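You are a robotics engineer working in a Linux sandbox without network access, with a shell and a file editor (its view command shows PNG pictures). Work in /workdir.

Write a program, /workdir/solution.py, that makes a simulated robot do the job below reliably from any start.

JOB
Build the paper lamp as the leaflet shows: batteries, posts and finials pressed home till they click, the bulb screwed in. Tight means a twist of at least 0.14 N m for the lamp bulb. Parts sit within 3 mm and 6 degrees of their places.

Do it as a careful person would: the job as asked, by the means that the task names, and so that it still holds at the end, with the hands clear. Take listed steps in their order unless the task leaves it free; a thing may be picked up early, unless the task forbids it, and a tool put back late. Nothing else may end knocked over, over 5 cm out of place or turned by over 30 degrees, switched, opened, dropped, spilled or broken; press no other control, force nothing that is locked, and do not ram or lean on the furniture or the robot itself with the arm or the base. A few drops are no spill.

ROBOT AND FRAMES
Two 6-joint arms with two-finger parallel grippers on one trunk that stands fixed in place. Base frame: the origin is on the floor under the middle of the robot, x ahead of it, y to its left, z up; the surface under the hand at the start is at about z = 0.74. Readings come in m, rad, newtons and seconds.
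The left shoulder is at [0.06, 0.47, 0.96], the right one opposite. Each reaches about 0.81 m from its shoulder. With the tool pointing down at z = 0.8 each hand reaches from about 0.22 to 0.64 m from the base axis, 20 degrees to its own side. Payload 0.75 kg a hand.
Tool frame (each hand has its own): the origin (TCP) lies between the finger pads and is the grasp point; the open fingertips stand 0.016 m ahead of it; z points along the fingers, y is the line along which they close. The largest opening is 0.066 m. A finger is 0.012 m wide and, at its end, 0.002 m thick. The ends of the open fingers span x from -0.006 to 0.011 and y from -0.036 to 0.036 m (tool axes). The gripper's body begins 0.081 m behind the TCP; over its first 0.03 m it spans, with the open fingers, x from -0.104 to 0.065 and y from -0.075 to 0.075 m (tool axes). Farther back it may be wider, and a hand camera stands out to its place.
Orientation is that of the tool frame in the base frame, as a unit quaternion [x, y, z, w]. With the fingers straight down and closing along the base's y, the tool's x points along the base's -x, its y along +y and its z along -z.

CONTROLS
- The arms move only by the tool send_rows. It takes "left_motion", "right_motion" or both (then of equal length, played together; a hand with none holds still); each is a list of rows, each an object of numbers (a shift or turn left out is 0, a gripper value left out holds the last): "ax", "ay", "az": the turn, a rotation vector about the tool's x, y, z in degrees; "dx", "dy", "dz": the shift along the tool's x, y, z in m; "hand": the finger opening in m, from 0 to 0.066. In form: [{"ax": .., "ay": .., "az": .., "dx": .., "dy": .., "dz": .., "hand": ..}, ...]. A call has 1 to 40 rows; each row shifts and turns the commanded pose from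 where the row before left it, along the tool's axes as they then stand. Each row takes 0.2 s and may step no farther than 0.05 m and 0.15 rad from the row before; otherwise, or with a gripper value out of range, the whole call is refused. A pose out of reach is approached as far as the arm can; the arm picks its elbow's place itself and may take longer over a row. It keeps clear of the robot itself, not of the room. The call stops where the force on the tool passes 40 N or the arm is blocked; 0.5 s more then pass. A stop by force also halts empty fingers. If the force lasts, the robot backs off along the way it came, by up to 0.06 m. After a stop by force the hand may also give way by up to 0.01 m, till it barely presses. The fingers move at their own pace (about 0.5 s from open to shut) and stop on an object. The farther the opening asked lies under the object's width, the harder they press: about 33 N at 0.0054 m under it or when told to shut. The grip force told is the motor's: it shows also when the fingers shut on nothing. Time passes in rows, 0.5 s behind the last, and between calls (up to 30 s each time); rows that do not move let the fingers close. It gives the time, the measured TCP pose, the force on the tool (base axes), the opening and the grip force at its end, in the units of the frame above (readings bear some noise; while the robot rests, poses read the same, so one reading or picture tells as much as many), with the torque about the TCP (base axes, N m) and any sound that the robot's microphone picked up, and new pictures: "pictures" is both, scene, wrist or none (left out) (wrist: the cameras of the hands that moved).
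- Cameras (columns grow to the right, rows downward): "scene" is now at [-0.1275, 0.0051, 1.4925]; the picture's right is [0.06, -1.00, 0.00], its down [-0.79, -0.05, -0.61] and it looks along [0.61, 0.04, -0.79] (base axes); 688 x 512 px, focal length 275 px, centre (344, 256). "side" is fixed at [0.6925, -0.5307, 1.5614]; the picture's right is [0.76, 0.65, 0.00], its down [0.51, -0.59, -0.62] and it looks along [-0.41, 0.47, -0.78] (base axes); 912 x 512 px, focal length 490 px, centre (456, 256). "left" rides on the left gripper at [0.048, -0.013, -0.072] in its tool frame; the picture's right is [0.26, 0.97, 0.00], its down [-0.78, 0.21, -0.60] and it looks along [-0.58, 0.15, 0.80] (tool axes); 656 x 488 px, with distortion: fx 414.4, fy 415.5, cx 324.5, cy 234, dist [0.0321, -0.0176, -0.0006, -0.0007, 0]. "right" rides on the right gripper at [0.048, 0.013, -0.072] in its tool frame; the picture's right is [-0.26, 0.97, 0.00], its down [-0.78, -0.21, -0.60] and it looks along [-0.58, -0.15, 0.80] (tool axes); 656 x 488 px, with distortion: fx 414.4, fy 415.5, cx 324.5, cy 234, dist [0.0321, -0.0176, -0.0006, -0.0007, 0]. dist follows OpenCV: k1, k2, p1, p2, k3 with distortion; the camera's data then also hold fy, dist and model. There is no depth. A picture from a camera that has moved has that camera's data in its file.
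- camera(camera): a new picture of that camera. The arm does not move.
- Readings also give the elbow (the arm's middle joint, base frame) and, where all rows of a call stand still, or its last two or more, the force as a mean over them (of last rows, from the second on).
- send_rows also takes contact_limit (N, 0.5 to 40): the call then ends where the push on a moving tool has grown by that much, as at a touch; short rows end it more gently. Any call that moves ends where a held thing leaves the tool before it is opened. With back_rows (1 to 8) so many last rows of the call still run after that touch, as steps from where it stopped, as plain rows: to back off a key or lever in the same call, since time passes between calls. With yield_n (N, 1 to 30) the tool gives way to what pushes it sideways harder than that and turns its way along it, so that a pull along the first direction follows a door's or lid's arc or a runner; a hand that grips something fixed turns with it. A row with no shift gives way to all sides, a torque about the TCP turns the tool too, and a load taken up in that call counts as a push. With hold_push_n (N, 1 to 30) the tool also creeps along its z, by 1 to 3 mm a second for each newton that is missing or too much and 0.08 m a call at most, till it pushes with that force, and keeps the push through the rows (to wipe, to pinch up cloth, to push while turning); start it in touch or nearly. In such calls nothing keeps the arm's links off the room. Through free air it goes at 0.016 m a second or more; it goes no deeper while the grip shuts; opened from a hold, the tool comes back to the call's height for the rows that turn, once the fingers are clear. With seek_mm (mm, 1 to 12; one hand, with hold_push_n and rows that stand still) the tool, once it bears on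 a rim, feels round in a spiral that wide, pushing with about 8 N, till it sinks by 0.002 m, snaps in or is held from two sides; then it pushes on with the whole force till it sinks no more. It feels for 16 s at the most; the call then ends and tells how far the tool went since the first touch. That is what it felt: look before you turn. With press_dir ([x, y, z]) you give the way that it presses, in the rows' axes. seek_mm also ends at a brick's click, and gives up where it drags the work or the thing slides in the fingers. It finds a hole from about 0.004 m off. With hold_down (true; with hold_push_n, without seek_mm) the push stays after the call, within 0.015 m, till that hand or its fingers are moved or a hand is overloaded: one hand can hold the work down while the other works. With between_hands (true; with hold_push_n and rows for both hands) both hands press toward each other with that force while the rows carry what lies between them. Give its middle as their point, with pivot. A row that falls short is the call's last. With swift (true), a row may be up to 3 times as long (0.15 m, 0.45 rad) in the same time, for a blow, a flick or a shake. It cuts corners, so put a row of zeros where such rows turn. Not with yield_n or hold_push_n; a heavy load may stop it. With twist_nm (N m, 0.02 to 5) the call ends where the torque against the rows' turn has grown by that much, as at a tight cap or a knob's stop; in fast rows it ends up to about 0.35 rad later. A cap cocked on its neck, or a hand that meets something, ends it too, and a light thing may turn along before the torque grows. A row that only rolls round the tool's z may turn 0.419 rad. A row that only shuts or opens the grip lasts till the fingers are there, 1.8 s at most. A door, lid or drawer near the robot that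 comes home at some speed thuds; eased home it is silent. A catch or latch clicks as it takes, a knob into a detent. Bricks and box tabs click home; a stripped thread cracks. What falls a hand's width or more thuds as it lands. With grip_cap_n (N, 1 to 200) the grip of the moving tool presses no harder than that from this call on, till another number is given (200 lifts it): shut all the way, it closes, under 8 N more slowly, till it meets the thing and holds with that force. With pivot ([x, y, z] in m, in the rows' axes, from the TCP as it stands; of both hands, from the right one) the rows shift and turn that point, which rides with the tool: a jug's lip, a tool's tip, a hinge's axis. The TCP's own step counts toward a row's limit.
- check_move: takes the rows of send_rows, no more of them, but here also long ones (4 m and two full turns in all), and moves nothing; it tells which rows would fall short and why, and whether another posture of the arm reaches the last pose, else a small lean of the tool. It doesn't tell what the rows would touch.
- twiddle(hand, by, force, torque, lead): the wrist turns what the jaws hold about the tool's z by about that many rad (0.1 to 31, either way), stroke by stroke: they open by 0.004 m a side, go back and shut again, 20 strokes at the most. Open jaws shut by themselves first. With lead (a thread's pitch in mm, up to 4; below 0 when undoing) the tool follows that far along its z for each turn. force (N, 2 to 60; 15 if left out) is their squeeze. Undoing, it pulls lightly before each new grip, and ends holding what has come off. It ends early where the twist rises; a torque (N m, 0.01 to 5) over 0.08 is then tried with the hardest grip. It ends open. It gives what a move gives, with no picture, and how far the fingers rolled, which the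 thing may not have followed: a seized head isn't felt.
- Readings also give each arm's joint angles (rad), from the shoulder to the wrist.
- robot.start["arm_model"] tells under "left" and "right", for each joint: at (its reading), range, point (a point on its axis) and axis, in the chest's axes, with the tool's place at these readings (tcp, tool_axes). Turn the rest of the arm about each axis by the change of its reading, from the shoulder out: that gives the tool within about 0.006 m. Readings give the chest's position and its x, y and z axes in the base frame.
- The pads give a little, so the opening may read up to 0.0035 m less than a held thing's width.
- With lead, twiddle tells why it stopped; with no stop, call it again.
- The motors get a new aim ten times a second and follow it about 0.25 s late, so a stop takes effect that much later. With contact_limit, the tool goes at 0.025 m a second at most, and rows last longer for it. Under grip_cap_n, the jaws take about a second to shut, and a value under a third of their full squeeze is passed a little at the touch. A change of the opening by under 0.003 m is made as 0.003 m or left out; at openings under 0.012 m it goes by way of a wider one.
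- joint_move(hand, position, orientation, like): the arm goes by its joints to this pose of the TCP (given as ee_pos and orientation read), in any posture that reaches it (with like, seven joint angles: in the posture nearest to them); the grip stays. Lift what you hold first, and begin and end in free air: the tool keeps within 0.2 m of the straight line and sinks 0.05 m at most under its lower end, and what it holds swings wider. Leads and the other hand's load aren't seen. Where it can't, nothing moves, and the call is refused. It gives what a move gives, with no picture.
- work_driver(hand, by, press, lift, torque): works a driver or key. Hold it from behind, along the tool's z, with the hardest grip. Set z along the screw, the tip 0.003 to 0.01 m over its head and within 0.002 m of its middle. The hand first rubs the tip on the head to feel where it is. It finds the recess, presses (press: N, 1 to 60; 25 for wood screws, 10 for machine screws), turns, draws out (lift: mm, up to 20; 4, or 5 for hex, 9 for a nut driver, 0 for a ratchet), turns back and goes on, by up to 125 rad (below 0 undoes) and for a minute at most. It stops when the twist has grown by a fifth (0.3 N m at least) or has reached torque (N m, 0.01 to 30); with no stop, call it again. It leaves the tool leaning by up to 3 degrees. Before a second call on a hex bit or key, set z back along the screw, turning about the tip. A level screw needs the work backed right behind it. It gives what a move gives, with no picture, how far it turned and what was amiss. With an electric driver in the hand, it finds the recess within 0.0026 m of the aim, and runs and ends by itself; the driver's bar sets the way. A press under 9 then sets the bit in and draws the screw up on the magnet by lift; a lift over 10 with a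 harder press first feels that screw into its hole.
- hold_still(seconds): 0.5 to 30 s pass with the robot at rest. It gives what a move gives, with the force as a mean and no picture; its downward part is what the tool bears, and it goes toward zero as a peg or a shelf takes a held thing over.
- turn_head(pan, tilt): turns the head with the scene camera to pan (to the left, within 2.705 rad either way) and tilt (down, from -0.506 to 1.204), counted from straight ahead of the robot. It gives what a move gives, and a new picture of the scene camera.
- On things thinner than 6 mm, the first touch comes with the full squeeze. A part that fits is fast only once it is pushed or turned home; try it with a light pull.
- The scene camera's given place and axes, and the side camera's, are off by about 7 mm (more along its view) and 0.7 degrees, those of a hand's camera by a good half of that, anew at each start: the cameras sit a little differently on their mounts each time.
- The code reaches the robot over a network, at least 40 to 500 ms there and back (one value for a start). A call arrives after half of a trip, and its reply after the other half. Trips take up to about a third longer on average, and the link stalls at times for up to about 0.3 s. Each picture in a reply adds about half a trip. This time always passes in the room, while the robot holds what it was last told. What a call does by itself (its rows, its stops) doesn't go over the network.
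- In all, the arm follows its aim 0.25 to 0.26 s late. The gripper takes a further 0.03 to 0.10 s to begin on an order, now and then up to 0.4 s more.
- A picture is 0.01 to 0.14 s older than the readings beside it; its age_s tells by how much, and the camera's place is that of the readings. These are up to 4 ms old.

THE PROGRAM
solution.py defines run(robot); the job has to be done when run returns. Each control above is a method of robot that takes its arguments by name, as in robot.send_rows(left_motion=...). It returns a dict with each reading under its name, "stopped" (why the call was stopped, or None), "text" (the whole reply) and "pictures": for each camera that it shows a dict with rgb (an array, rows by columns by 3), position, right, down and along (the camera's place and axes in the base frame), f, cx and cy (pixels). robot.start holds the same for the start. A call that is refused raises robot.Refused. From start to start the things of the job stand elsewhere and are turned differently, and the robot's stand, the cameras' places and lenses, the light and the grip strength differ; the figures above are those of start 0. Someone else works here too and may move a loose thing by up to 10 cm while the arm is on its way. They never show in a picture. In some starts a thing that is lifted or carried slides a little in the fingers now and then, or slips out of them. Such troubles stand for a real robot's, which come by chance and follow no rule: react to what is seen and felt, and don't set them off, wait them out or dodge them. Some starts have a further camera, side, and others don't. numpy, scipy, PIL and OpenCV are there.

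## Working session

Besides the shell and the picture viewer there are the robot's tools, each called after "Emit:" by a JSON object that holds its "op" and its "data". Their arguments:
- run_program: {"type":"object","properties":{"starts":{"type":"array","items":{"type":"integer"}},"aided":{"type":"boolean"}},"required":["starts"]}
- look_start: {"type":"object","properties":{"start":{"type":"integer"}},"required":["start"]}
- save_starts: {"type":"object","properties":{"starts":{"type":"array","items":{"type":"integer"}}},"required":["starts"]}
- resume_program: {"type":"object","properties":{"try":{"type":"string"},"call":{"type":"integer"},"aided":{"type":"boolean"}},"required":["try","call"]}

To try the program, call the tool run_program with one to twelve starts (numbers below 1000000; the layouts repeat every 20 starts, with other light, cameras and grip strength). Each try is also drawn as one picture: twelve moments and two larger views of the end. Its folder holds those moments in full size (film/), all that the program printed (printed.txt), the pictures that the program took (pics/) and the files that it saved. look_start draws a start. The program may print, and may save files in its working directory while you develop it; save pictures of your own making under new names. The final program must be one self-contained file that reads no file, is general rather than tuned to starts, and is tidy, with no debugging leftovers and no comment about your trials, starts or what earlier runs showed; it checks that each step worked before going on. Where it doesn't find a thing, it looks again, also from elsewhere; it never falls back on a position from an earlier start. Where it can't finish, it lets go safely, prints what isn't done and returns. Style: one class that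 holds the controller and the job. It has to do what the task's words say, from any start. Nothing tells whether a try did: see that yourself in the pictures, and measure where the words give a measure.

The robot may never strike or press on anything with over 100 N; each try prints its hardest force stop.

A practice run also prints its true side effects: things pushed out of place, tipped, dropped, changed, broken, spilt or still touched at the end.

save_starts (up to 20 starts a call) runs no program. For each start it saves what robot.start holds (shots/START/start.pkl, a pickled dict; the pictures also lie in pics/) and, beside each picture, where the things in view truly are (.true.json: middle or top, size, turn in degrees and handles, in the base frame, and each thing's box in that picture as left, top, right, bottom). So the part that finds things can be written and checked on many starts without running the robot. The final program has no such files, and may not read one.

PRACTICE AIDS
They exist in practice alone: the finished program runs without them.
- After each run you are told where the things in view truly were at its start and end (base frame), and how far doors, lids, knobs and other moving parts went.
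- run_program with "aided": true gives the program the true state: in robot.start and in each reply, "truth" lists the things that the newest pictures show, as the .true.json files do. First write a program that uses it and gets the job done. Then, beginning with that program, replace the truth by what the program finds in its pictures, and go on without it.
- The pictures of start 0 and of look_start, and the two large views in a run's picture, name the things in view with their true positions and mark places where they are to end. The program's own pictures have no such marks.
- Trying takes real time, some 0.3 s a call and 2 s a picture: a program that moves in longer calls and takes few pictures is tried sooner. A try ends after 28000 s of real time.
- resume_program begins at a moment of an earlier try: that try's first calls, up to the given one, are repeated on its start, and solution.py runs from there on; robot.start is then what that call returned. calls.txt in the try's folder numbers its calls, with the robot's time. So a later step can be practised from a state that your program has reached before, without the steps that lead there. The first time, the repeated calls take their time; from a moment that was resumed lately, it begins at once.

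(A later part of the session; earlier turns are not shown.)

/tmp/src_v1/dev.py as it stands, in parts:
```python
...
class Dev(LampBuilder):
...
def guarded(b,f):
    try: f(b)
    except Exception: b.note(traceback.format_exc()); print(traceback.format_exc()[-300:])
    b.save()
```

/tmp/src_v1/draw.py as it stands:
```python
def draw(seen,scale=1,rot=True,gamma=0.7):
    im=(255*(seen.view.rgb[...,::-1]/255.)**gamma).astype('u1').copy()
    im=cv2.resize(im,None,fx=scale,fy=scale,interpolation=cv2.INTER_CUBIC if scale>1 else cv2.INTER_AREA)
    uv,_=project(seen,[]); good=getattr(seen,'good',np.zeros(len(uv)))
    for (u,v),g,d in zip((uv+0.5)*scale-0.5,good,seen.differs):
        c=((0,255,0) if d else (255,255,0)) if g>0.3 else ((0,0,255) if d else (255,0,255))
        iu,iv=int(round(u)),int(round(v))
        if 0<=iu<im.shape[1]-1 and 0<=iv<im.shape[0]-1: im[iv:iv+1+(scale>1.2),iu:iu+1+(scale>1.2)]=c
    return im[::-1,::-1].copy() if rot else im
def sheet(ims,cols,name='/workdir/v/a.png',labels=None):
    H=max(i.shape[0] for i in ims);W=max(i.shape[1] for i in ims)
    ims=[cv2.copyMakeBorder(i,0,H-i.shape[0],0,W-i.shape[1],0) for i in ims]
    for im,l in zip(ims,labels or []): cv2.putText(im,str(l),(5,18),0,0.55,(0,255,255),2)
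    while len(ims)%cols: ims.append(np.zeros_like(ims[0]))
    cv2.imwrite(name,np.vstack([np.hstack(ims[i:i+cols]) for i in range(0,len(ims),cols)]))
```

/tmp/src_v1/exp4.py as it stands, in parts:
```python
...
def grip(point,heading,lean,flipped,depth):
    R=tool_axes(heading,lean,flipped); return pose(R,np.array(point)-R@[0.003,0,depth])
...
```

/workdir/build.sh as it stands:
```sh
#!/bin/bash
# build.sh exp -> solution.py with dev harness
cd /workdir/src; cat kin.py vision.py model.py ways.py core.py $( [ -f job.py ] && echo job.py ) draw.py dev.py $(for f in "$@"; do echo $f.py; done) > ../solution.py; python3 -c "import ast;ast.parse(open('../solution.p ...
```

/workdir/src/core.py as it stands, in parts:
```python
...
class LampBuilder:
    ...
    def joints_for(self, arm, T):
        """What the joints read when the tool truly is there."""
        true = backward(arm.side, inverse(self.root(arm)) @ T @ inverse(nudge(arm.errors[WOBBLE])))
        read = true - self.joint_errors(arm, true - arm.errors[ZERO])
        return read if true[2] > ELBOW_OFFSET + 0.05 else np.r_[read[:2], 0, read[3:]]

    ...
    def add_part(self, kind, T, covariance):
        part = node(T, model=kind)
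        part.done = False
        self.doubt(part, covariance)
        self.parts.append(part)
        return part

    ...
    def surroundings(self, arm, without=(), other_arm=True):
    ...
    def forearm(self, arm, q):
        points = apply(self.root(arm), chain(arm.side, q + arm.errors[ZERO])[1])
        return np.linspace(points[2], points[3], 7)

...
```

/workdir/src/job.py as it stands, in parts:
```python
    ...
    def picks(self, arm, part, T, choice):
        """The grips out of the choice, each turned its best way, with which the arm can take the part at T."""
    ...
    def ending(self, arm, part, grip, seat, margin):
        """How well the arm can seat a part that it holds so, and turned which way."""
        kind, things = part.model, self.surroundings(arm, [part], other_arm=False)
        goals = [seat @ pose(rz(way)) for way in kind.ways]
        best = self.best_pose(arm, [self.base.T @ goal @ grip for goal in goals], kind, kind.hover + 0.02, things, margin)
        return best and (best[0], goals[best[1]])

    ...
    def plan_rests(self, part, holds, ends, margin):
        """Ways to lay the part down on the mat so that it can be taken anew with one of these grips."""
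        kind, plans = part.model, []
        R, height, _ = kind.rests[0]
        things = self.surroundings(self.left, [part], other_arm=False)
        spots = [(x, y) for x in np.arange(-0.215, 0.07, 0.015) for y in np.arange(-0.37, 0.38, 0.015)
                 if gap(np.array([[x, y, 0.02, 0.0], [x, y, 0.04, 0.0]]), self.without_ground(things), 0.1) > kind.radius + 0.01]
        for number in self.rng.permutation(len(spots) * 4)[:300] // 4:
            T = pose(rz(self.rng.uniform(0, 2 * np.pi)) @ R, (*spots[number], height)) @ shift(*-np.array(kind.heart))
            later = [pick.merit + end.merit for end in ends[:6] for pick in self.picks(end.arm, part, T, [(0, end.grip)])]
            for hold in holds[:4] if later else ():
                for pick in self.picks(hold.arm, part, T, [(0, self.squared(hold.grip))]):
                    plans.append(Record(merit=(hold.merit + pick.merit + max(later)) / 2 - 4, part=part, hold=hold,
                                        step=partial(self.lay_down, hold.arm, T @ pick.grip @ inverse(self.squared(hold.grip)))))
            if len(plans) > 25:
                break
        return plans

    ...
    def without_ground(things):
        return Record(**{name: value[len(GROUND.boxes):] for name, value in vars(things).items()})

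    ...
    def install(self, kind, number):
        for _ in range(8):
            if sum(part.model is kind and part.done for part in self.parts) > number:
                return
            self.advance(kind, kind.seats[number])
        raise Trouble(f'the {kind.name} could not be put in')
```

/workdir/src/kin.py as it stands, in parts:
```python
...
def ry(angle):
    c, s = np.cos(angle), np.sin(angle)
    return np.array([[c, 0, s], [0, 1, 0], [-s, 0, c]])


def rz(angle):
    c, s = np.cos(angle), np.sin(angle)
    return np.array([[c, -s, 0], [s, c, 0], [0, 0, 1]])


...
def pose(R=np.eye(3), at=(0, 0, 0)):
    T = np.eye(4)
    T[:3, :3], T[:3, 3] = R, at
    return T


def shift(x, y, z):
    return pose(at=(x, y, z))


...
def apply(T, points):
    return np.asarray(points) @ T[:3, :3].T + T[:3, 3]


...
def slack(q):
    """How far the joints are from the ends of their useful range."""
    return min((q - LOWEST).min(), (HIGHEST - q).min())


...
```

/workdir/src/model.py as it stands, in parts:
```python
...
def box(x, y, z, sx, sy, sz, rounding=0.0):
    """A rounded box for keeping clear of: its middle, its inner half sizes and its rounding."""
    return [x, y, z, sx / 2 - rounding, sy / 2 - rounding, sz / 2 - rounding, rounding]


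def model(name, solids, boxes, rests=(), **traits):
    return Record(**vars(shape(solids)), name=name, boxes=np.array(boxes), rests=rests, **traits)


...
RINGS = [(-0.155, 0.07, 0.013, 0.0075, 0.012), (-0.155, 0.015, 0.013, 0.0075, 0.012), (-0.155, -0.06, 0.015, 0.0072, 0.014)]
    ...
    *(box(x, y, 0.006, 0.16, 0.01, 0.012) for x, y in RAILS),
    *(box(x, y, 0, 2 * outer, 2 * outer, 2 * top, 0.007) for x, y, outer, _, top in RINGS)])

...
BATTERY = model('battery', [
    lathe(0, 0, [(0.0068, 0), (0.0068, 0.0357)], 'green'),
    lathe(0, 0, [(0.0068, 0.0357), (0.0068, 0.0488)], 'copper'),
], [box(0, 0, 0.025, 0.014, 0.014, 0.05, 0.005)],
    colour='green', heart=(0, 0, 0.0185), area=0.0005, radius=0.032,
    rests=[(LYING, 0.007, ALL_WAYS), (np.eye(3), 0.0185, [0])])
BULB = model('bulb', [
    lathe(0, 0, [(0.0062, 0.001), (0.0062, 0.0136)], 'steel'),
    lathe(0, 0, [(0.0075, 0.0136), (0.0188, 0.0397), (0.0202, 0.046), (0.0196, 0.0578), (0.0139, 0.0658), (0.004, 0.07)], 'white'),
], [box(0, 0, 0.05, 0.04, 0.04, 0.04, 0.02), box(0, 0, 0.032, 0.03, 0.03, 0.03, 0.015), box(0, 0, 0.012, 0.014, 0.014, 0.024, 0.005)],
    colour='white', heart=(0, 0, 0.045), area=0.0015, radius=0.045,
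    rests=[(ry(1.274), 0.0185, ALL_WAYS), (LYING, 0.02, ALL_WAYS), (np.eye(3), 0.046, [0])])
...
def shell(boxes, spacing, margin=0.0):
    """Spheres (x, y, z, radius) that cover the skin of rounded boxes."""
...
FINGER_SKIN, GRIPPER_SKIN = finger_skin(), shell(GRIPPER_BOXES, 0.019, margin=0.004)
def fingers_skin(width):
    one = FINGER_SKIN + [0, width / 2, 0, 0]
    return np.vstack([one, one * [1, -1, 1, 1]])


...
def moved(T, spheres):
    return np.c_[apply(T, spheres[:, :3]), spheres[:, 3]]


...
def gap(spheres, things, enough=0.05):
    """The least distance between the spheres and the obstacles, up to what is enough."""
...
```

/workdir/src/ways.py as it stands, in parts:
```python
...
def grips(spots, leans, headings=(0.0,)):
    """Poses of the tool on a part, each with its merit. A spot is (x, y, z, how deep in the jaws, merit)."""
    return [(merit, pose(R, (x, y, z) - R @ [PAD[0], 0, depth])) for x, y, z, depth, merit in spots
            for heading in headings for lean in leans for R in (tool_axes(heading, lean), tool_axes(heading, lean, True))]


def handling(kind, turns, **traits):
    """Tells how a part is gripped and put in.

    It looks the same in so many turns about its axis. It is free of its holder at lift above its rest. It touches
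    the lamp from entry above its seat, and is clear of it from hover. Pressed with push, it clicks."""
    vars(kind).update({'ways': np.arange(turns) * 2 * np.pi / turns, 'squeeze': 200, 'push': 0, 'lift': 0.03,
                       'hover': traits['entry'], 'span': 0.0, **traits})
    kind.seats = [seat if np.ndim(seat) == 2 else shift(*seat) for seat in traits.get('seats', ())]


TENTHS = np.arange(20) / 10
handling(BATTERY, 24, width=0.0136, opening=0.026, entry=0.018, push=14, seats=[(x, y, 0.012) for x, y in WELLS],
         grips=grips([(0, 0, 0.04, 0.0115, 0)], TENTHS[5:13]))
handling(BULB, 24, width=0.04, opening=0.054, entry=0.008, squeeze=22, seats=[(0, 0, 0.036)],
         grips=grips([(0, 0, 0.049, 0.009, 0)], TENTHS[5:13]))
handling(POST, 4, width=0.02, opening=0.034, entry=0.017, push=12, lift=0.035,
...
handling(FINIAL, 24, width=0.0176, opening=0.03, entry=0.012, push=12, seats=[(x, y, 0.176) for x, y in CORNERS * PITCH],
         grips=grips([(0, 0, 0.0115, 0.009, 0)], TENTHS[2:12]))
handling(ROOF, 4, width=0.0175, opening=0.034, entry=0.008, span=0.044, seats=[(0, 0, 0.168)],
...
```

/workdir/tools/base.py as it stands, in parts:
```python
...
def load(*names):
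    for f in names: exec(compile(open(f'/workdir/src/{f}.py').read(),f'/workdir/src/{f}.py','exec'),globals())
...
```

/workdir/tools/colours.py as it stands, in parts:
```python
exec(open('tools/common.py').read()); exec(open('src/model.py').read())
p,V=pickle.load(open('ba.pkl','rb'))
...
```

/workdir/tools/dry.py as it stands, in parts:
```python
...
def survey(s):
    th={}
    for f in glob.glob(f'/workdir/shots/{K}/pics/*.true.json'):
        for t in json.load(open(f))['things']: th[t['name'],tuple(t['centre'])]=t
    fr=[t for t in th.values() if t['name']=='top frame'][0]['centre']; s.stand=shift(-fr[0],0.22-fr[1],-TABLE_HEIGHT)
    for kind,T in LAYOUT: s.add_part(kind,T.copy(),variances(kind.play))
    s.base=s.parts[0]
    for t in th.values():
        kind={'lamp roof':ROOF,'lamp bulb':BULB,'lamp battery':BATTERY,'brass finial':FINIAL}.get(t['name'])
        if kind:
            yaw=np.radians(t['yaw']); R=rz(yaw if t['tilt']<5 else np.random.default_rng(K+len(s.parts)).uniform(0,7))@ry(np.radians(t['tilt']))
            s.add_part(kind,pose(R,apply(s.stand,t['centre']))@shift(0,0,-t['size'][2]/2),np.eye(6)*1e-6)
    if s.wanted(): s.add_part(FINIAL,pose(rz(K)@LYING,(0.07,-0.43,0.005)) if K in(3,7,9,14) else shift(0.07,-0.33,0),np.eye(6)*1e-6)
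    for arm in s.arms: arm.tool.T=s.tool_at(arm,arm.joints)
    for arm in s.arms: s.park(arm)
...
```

```bash
cd /workdir && cat > src/t1.py <<'E'
def exp(b):
    b.survey()
    for kind in (BATTERY,BULB):
      for part in b.parts:
        if part.model is kind:
            print(kind.name,part.T[:3,3],part.T[:3,2])
            for arm in b.arms:
                print(arm.name,[(round(np.arccos(-h.grip[2,2]),1),int(h.grip[2,0]>0),round(h.merit,2)) for h in b.picks(arm,part,part.T,kind.grips)])
      for arm in b.arms:
        print('end',arm.name,[(round(np.arccos(-G[2,2]),1),int(G[2,0]>0),round(e[0],2)) for _,G in kind.grips for e in [b.ending(arm,part if 0 else [p for p in b.parts if p.model is kind][0],G,kind.seats[0],0.0025)] if e])
def run(robot): guarded(Dev(robot),exp)
E
./build.sh t1 && python3 tools/dry.py 0 100 | sed 's/np.float64//g'
```

```text
battery [-0.2055  0.0594  0.007 ] [0.6216 0.7833 0.    ]
left []
right []
battery [-0.1414 -0.0326  0.007 ] [-0.1839  0.9829  0.    ]
left []
right []
end left [((0.5), 0, (1.77)), ((0.5), 1, (1.76)), ((0.6), 0, (1.86)), ((0.6), 1, (1.89)), ((0.7), 0, (1.81)), ((0.7), 1, (1.82)), ((0.8), 0, (1.85)), ((0.8), 1, (1.86)), ((0.9), 0, (1.86)), ((0.9), 1, (1.86)), ((1.0), 0, (1.84)), ((1.0), 1, (1.83)), ((1.1), 0, (1.76)), ((1.2), 0, (1.67))]
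end right [((0.5), 0, (1.45)), ((0.5), 1, (1.46)), ((0.6), 0, (1.64)), ((0.6), 1, (1.63)), ((0.7), 0, (1.72)), ((0.7), 1, (1.72)), ((0.8), 0, (1.62)), ((0.8), 1, (1.63)), ((0.9), 0, (1.65)), ((0.9), 1, (1.65)), ((1.0), 0, (1.64)), ((1.0), 1, (1.59))]
bulb [-0.1706 -0.0824  0.0058] [ 0.9312 -0.2176  0.2924]
left []
right []
end left [((0.5), 0, (2.03)), ((0.5), 1, (1.93)), ((0.6), 0, (2.08)), ((0.6), 1, (2.07)), ((0.7), 0, (2.08)), ((0.7), 1, (2.08)), ((0.8), 0, (2.06)), ((0.8), 1, (2.07)), ((0.9), 0, (2.07)), ((0.9), 1, (2.07)), ((1.0), 0, (2.06)), ((1.0), 1, (2.04)), ((1.1), 0, (2.03)), ((1.1), 1, (2.05)), ((1.2), 0, (2.01)), ((1.2), 1, (1.91))]
end right [((0.5), 0, (2.03)), ((0.5), 1, (1.93)), ((0.6), 0, (2.08)), ((0.6), 1, (2.07)), ((0.7), 0, (2.08)), ((0.7), 1, (2.08)), ((0.8), 0, (2.07)), ((0.8), 1, (2.07)), ((0.9), 0, (2.08)), ((0.9), 1, (2.07)), ((1.0), 0, (2.06)), ((1.0), 1, (2.05)), ((1.1), 0, (2.01)), ((1.1), 1, (1.99)), ((1.2), 0, (1.94)), ((1.2), 1, (1.51))]
[2 4] cpu 1.149 real 0.6426 MB 90
```

```bash
cd /workdir && cat > src/t1.py <<'E'
def exp(b):
    b.survey()
    for part in b.parts:
        if part.model in (BATTERY,) :
            print(part.model.name,part.T[:3,3],part.T[:3,2])
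            for arm in b.arms:
                things=b.surroundings(arm,[part],other_arm=False)
                for _,G in part.model.grips[4::2]+part.model.grips[5::4]:
                    T=part.T@G; q=b.joints_for(arm,T)
                    print(arm.name,round(np.arccos(-G[2,2]),1),int(G[2,0]>0),q.round(2),round(slack(q),2),np.round([gap(moved(T,fingers_skin(0.026)),things),gap(moved(T,GRIPPER_SKIN),things),gap(np.c_[b.forearm(arm, q), np.full(7, 0.04)],things)],4))
def run(robot): guarded(Dev(robot),exp)
E
sed -i 's/part.model in (BATTERY,)/part.model is BATTERY/' src/t1.py; ./build.sh t1 && python3 tools/dry.py 0 100 | sed 's/np.float64//g'
```

```text
battery [-0.2055  0.0594  0.007 ] [0.6216 0.7833 0.    ]
left 0.7 0 [0.62 0.78 1.73 1.08 1.05 0.75] 0.41 [-0.007  -0.0155  0.0121]
left 0.8 0 [0.65 0.74 1.74 1.   0.98 0.84] 0.45 [-0.0085 -0.0176  0.0062]
left 0.9 0 [0.69 0.7  1.75 0.9  0.91 0.94] 0.49 [-0.0094 -0.0251  0.0055]
left 1.0 0 [0.73 0.67 1.75 0.79 0.86 1.06] 0.52 [-0.0076 -0.032   0.0106]
left 1.1 0 [0.77 0.65 1.74 0.67 0.82 1.19] 0.54 [-0.0078 -0.0342  0.0014]
left 1.2 0 [0.82 0.63 1.73 0.53 0.79 1.34] 0.56 [-0.0033 -0.0328 -0.0051]
left 0.7 1 [ 0.63  0.77  1.73  1.08  1.05 -2.38] 0.42 [-0.0067 -0.0143  0.0103]
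left 0.9 1 [ 0.7   0.69  1.75  0.9   0.91 -2.19] 0.5 [-0.0084 -0.028   0.0064]
left 1.1 1 [ 0.78  0.64  1.74  0.67  0.82 -1.94] 0.55 [-0.0064 -0.032  -0.0012]
right 0.7 0 [1.1  1.46 0.   0.21 2.33 0.28] -0.4 [-0.007  -0.0155  0.0358]
right 0.8 0 [1.1  1.45 0.   0.18 2.25 0.26] -0.4 [-0.0085 -0.0176  0.0428]
right 0.9 0 [1.11 1.43 0.   0.16 2.17 0.25] -0.4 [-0.0094 -0.0251  0.0486]
right 1.0 0 [1.11 1.41 0.   0.13 2.09 0.25] -0.4 [-0.0076 -0.032   0.05  ]
right 1.1 0 [1.12 1.4  0.   0.11 2.01 0.24] -0.4 [-0.0078 -0.0342  0.05  ]
right 1.2 0 [1.12 1.39 0.   0.09 1.92 0.24] -0.4 [-0.0033 -0.0328  0.05  ]
right 0.7 1 [ 1.1   1.46  0.    0.21  2.34 -2.86] -0.4 [-0.0067 -0.0143  0.0378]
right 0.9 1 [ 1.11  1.42  0.    0.16  2.18 -2.89] -0.4 [-0.0084 -0.028   0.05  ]
right 1.1 1 [ 1.12  1.39  0.    0.11  2.01 -2.9 ] -0.4 [-0.0064 -0.032   0.05  ]
battery [-0.1414 -0.0326  0.007 ] [-0.1839  0.9829  0.    ]
left 0.7 0 [0.88 0.71 1.9  2.16 0.46 0.58] 0.26 [-0.0051 -0.03   -0.0243]
left 0.8 0 [0.9  0.69 1.86 1.88 0.35 0.88] 0.15 [-0.005  -0.0296 -0.0279]
left 0.9 0 [0.91 0.68 1.8  1.41 0.29 1.36] 0.09 [-0.005  -0.0227 -0.0221]
left 1.0 0 [0.93 0.68 1.73 0.87 0.31 1.9 ] 0.11 [-0.0049 -0.0171 -0.0098]
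left 1.1 0 [0.95 0.69 1.66 0.5  0.41 2.28] 0.21 [-0.0048 -0.0171  0.0087]
left 1.2 0 [0.97 0.71 1.57 0.29 0.54 2.49] 0.34 [-0.005  -0.0172  0.0286]
left 0.7 1 [ 0.88  0.7   1.89  2.14  0.45 -2.53] 0.25 [-0.0051 -0.0293 -0.0264]
left 0.9 1 [ 0.92  0.68  1.78  1.35  0.29 -1.72] 0.09 [-0.0049 -0.0219 -0.0198]
left 1.1 1 [ 0.95  0.7   1.63  0.48  0.42 -0.83] 0.22 [-0.0052  0.0135  0.0143]
right 0.7 0 [ 1.2   1.48  0.   -0.52  2.19 -0.71] -0.4 [-0.0051 -0.03    0.0437]
right 0.8 0 [ 1.18  1.45  0.   -0.46  2.12 -0.69] -0.4 [-0.005  -0.0296  0.048 ]
right 0.9 0 [ 1.17  1.43  0.   -0.4   2.06 -0.67] -0.4 [-0.005  -0.0227  0.05  ]
right 1.0 0 [ 1.16  1.42  0.   -0.34  1.99 -0.67] -0.4 [-0.0049 -0.0171  0.05  ]
right 1.1 0 [ 1.14  1.4   0.   -0.28  1.92 -0.66] -0.4 [-0.0048 -0.0171  0.05  ]
right 1.2 0 [ 1.12  1.39  0.   -0.23  1.85 -0.66] -0.4 [-0.005  -0.0172  0.05  ]
right 0.7 1 [ 1.19  1.47  0.   -0.53  2.19  2.43] -0.4 [-0.0051 -0.0293  0.0447]
right 0.9 1 [ 1.17  1.43  0.   -0.4   2.06  2.46] -0.4 [-0.0049 -0.0219  0.05  ]
right 1.1 1 [ 1.14  1.4   0.   -0.29  1.93  2.47] -0.4 [-0.0052  0.0135  0.05  ]
[2 4] cpu 0.5852 real 0.04367 MB 90
```

```bash
cd /workdir && for r in 009_start0 009_start1 009_start2 009_start8; do grep identify runs/$r/dev.txt | grep -v "roof\|finial" | cut -c1-120; k=${r#*start}; python3 -c "
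import json,glob
th={}
for f in glob.glob('shots/$k/pics/*.true.json'):
    for t in json.load(open(f))['things']:
        if 'batt' in t['name'] or 'bulb' in t['name']: th[tuple(t['centre'])]=t
for t in th.values(): print('   ',t['name'],t['centre'],t['yaw'],t['tilt'])"; done; ls shots
```

```text
[11 16] identify bulb [-0.1728 -0.0788  0.0199] [ 0.9806 -0.1958 -0.0006] 0.7089 0.8906 0.8886
[11 16] identify battery [-0.1982  0.0555  0.0069] [0.3263 0.9453 0.0056] 0.939 0.949 0.7143
[11 16] identify battery [-0.1213 -0.0041  0.0069] [-0.99  -0.141  0.002] 0.864 0.8306 1
[17 33] identify battery [-0.1977  0.0553  0.0071] [ 0.3237  0.9462 -0.001 ] 0.9274 0.892 1
[38 70] identify bulb [-0.1708 -0.0944  0.0052] [0.9463 0.1342 0.2941] 0.7174 0.962 1
    lamp battery [0.3, 0.079, 0.756] -19.0 90
    lamp battery [0.344, -0.008, 0.756] -82.0 90
    lamp bulb [0.352, -0.09, 0.765] 142.0 73
[11 14] identify bulb [-0.1123  0.0425  0.0056] [-0.1801 -0.941   0.2865] 0.7395 0.938 0.9317
[13 20] identify battery [-0.1355 -0.1256  0.0068] [ 0.3976  0.9176 -0.0004] 0.9082 0.7199 1
[33 57] identify battery [-0.1858 -0.094   0.007 ] [-0.9899  0.1419 -0.0001] 0.2478 0.432 0.6706
[39 69] identify battery [-0.2327 -0.0944  0.007 ] [ 0.9941  0.1084 -0.0013] 0.9629 0.954 1
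    lamp battery [0.282, -0.141, 0.756] -83.0 90
    lamp battery [0.364, -0.152, 0.756] -24.0 90
    lamp bulb [0.371, -0.039, 0.765] 29.0 73
[11 16] identify bulb [-0.1158 -0.0328  0.0054] [-0.2215 -0.9309  0.2904] 0.7684 0.9372 1
[11 16] identify battery [-0.2241  0.0374  0.007 ] [ 1.      0.0054 -0.0016] 0.9841 0.9128 1
[11 16] identify battery [-0.1093  0.096   0.007 ] [-0.7633  0.646  -0.0007] 0.9914 0.946 0.8972
    lamp battery [0.362, 0.112, 0.756] 50.0 90
    lamp battery [0.291, 0.038, 0.756] -90.0 90
    lamp bulb [0.367, -0.064, 0.765] 96.0 73
[11 12] identify bulb [-0.1213 -0.0694  0.0057] [-0.2735 -0.9184  0.2857] 0.7396 0.9182 0.77
[13 15] identify bulb [-0.1336 -0.0671  0.0054] [-0.0444 -0.9558  0.2907] 0.4022 0.8862 0.9778
[13 15] identify battery [ 0.0008 -0.1133  0.0069] [-0.9819  0.1894  0.0017] 0.9175 0.8079 0.9377
[17 21] identify bulb [-0.1227 -0.0694  0.0055] [-0.2689 -0.9187  0.2892] 0.7796 0.9048 1
[17 21] identify battery [-0.1848  0.0178  0.007 ] [ 0.0835 -0.9965 -0.0011] 0.9875 0.9427 1
[38 54] identify bulb [-0.1278 -0.0654  0.02  ] [-0.1634 -0.9866 -0.0006] 0.7561 0.9089 1
    lamp battery [0.307, -0.007, 0.756] 5.0 90
    lamp battery [0.466, -0.108, 0.756] 79.0 90
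    lamp bulb [0.358, -0.101, 0.765] -24.0 73
0
1
10
11
12
13
14
15
16
17
18
19
2
3
4
5
6
7
8
9
```

```bash
cd /workdir && python3 - <<'E'
import json,glob
out=[]
for k in range(20):
    th={}
    for f in glob.glob(f'shots/{k}/pics/*.true.json'):
        for t in json.load(open(f))['things']:
            if 'batt' in t['name'] or 'bulb' in t['name'] or 'finial' in t['name']: th[tuple(t['centre'])]=t
    out.append(f"{k}:"+','.join(t['name'].split()[-1][:2]+str(t['tilt']) for t in th.values() if (t['tilt'],t['name'][-4:]) not in((90,'tery'),(0,'nial'))))
print(' '.join(out))
def sub(f,a,b,n=1):
    s=open(f).read(); assert s.count(a)>=1,(f,a); open(f,'w').write(s.replace(a,b) if n==0 else s.replace(a,b,n))
sub('tools/dry.py',"""            yaw=np.radians(t['yaw']); R=rz(yaw if t['tilt']<5 else np.random.default_rng(K+len(s.parts)).uniform(0,7))@ry(np.radians(t['tilt']))
            s.add_part(kind,pose(R,apply(s.stand,t['centre']))@shift(0,0,-t['size'][2]/2),np.eye(6)*1e-6)""",
"""            yaw=np.radians(t['yaw']); rng=np.random.default_rng(K+len(s.parts)+int(os.environ.get('SEED',0))*100)
            for i in range(50):
                R=rz(yaw if t['tilt']<5 else yaw+rng.choice([-1,1])*np.pi/2 if kind is BATTERY else rng.uniform(0,7))@ry(np.radians(t['tilt']))
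                T=pose(R,apply(s.stand,t['centre']))@shift(0,0,-t['size'][2]/2)
                if gap(moved(T,shell(kind.boxes,0.01)),s.without_ground(s.surroundings(s.left,other_arm=False)))>0: break
            s.add_part(kind,T,np.eye(6)*1e-6)""")
w='src/ways.py'
sub(w,"grips=grips([(0, 0, 0.04, 0.0115, 0)], TENTHS[5:13]))","grips=grips([(0, 0, 0.04, 0.0115, 0)], TENTHS[5:12]) + grips([(0, 0, z, 0.0115, 0) for z in (0.015, 0.033)], TENTHS[11:24:2]))")
sub(w,"grips=grips([(0, 0, 0.049, 0.009, 0)], TENTHS[5:13]))","grips=grips([(0, 0, 0.049, 0.009, 0)], TENTHS[5:20]))")
sub(w,"grips=grips([(0, 0, 0.0115, 0.009, 0)], TENTHS[2:12]))","grips=grips([(0, 0, 0.0115, 0.01, 0)], np.r_[TENTHS[2:11], TENTHS[11:24:2]]), lays=2)")
sub(w,"TENTHS = np.arange(20) / 10","TENTHS = np.arange(30) / 10")
sub(w,"'span': 0.0, **traits","'span': 0.0, 'lays': 1, **traits")
j='src/job.py'
sub(j,"        R, height, _ = kind.rests[0]\n","")
sub(j,"            T = pose(rz(self.rng.uniform(0, 2 * np.pi)) @ R,","            R, height, _ = kind.rests[self.rng.integers(kind.lays)]\n            T = pose(rz(self.rng.uniform(0, 2 * np.pi)) @ R,")
E
./build.sh exp8 && time python3 tools/dry.py 0 9000
```

```text
0:bu73 1:bu73 2:bu73 3:bu73 4:bu73 5:bu0 6:bu73 7:bu73 8:bu73 9:bu73 10:bu73 11:bu89 12:bu73 13:bu73 14:bu73 15:bu73 16:bu73 17:bu73 18:bu73 19:bu73
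 ~~~~~~~~~^^^^^^^^
  File "/workdir/solution.py", line 1621, in install
    self.advance(kind, kind.seats[number])
    ~~~~~~~~~~~~^^^^^^^^^^^^^^^^^^^^^^^^^^
  File "/workdir/solution.py", line 1612, in advance
    raise Trouble(f'no {kind.name} is within reach')
Trouble: no battery is within reach

[2 4] TAKE battery [-0.1819  0.1026  0.007 ] left z [ 0.8912  0.     -0.4536] at [-0.0004  0.      0.0332] flip False seat 3.106
[7 14] STEP seat left 1.712
[18 40] Traceback (most recent call last):
  File "/workdir/solution.py", line 1694, in guarded
    try: f(b)
         ~^^^
  File "/workdir/solution.py", line 1702, in exp
    for k in range(len(kind.seats)): b.install(kind,k)
                                     ~~~~~~~~~^^^^^^^^
  File "/workdir/solution.py", line 1621, in install
    self.advance(kind, kind.seats[number])
    ~~~~~~~~~~~~^^^^^^^^^^^^^^^^^^^^^^^^^^
  File "/workdir/solution.py", line 1612, in advance
    raise Trouble(f'no {kind.name} is within reach')
Trouble: no battery is within reach

[18 40] cpu 1.438 real 0.9089 MB 91

real	0m1.386s
user	0m1.460s
sys	0m0.060s
```

```bash
cd /workdir && cat > src/t1.py <<'E'
def exp(b):
    b.survey(); b.install(BATTERY,0)
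    for part in b.parts:
        if part.model is BATTERY and not part.done:
            print(part.model.name,part.T[:3,3],part.T[:3,2])
            for arm in b.arms:
                things=b.surroundings(arm,[part],other_arm=False)
                for _,G in part.model.grips[14:28]:
                    T=part.T@G; q=b.joints_for(arm,T)
                    if slack(q)>0: print(arm.name,round(np.arccos(-G[2,2]),1),int(G[2,0]>0),q.round(2),round(slack(q),2),np.round([gap(moved(T,fingers_skin(0.026)),b.without_ground(things)),gap(moved(T,GRIPPER_SKIN),things),gap(np.c_[b.forearm(arm, q), np.full(7, 0.04)],things)],4))
                print(len(b.picks(arm,part,part.T,BATTERY.grips)))
def run(robot): guarded(Dev(robot),exp)
E
./build.sh t1 && python3 tools/dry.py 0 100 | sed 's/np.float64//g'
```

```text
battery [-0.1708 -0.0115  0.007 ] [0.9903 0.1392 0.    ]
left 1.3 0 [0.96 1.07 0.82 0.24 1.39 1.03] 0.12 [-0.0063  0.0341  0.05  ]
left 1.3 1 [ 0.96  1.05  0.85  0.25  1.37 -2.1 ] 0.14 [-0.0064  0.0327  0.05  ]
left 1.5 0 [1.02 0.97 0.99 0.07 1.21 1.14] 0.22 [-0.005  0.05   0.05 ]
left 1.5 1 [ 1.03  0.96  1.01  0.07  1.2  -2.  ] 0.23 [-0.005   0.0488  0.05  ]
left 1.7 0 [ 1.09  0.91  1.11 -0.14  1.08  1.3 ] 0.28 [-0.0047  0.0487  0.05  ]
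left 1.7 1 [ 1.1   0.9   1.13 -0.14  1.07 -1.83] 0.29 [-0.0049  0.0484  0.05  ]
left 1.9 0 [ 1.17  0.88  1.2  -0.38  1.    1.5 ] 0.31 [-0.0048  0.0459  0.05  ]
left 1.9 1 [ 1.18  0.88  1.21 -0.38  1.   -1.63] 0.31 [-0.005   0.0458  0.05  ]
left 2.1 0 [ 1.24  0.89  1.26 -0.63  0.99  1.73] 0.3 [-0.0048  0.0411  0.05  ]
left 2.1 1 [ 1.25  0.89  1.26 -0.64  0.99 -1.4 ] 0.3 [-0.0047  0.0443  0.05  ]
left 2.3 0 [ 1.3   0.92  1.28 -0.88  1.04  1.95] 0.27 [-0.0045  0.0237  0.05  ]
left 2.3 1 [ 1.31  0.93  1.28 -0.88  1.04 -1.18] 0.26 [-0.0044  0.0149  0.05  ]
0
right 1.3 0 [0.95 1.06 0.84 0.2  1.44 0.77] 0.13 [-0.0063  0.0341  0.05  ]
right 1.3 1 [ 0.96  1.03  0.88  0.2   1.42 -2.37] 0.16 [-0.0064  0.0327  0.05  ]
right 1.5 0 [1.01 0.92 1.08 0.06 1.18 0.85] 0.27 [-0.005  0.05   0.05 ]
right 1.5 1 [ 1.02  0.91  1.11  0.06  1.17 -2.29] 0.28 [-0.005   0.0488  0.05  ]
right 1.7 0 [ 1.07  0.83  1.27 -0.13  0.97  1.  ] 0.36 [-0.0047  0.0487  0.05  ]
right 1.7 1 [ 1.08  0.82  1.29 -0.13  0.96 -2.13] 0.37 [-0.0049  0.0484  0.05  ]
right 1.9 0 [ 1.14  0.78  1.41 -0.39  0.81  1.25] 0.41 [-0.0048  0.0459  0.05  ]
right 1.9 1 [ 1.15  0.77  1.43 -0.39  0.8  -1.88] 0.42 [-0.005   0.0458  0.05  ]
right 2.1 0 [ 1.2   0.76  1.52 -0.73  0.72  1.59] 0.43 [-0.0048  0.0411  0.05  ]
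right 2.1 1 [ 1.21  0.76  1.53 -0.74  0.72 -1.53] 0.43 [-0.0047  0.0443  0.05  ]
right 2.3 0 [ 1.27  0.78  1.59 -1.09  0.75  1.96] 0.41 [-0.0045  0.0237  0.05  ]
right 2.3 1 [ 1.28  0.78  1.6  -1.1   0.75 -1.16] 0.41 [-0.0044  0.0149  0.05  ]
0
      0.0332] flip False seat 3.106
[7 14] STEP seat left 1.712
[18 40] cpu 1.415 real 0.8851 MB 91
```

```bash
cd /workdir && python3 - <<'E'
def sub(f,a,b,n=1):
    s=open(f).read(); assert s.count(a)>=1,(f,a); open(f,'w').write(s.replace(a,b) if n==0 else s.replace(a,b,n))
sub('src/model.py',"*(box(x, y, 0, 2 * outer, 2 * outer, 2 * top, 0.007) for x, y, outer, _, top in RINGS)])",
"*(box(x, y, 0, a * outer, b * outer, 2 * top, 0.003) for x, y, outer, _, top in RINGS for a, b in ((2, 1.2), (1.2, 2)))])")
sub('src/ways.py',"for z in (0.015, 0.033)], TENTHS[11:24:2])","for z in (0.009, 0.025, 0.041)], TENTHS[12:24:2])")
sub('src/ways.py',"opening=0.026","opening=0.025")
E
./build.sh exp8 && time python3 tools/dry.py 0 9000 | cut -c1-200
```

```text
self.travel(arm, self.joints_for(arm, shift(0, 0, 0.03) @ rest @ inverse(part.T)))
    ~~~~~~~~~~~^^^^^^^^^^^^^^^^^^^^^^^^^^^^^^^^^^^^^^^^^^^^^^^^^^^^^^^^^^^^^^^^^^^^^^^
  File "/workdir/solution.py", line 1226, in travel
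    raise Trouble('no free way for the arm')
Trouble: no free way for the arm

[2 4] TAKE battery [-0.1819  0.1026  0.007 ] left z [ 0.932   0.     -0.3624] at [-0.0005  0.      0.0412] flip False seat 3.242
[7 14] STEP seat left 1.693
[18 40] TAKE battery [-0.1708 -0.0115  0.007 ] right z [0.9738 0.     0.2272] at [-0.0005  0.      0.0409] flip True lay_down -0.6141
[25 64] STEP lay_down right -1.288
[25 64] Traceback (most recent call last):
  File "/workdir/solution.py", line 1694, in guarded
    try: f(b)
         ~^^^
  File "/workdir/solution.py", line 1702, in exp
    for k in range(len(kind.seats)): b.install(kind,k)
                                     ~~~~~~~~~^^^^^^^^
  File "/workdir/solution.py", line 1621, in install
    self.advance(kind, kind.seats[number])
    ~~~~~~~~~~~~^^^^^^^^^^^^^^^^^^^^^^^^^^
  File "/workdir/solution.py", line 1604, in advance
    return plan.step()
           ~~~~~~~~~^^
  File "/workdir/solution.py", line 1462, in lay_down
    self.travel(arm, self.joints_for(arm, shift(0, 0, 0.03) @ rest @ inverse(part.T)))
    ~~~~~~~~~~~^^^^^^^^^^^^^^^^^^^^^^^^^^^^^^^^^^^^^^^^^^^^^^^^^^^^^^^^^^^^^^^^^^^^^^^
  File "/workdir/solution.py", line 1226, in travel
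    raise Trouble('no free way for the arm')
Trouble: no free way for the arm

[25 64] cpu 17.49 real 17.14 MB 91

real	0m17.615s
user	0m17.495s
sys	0m0.077s
```

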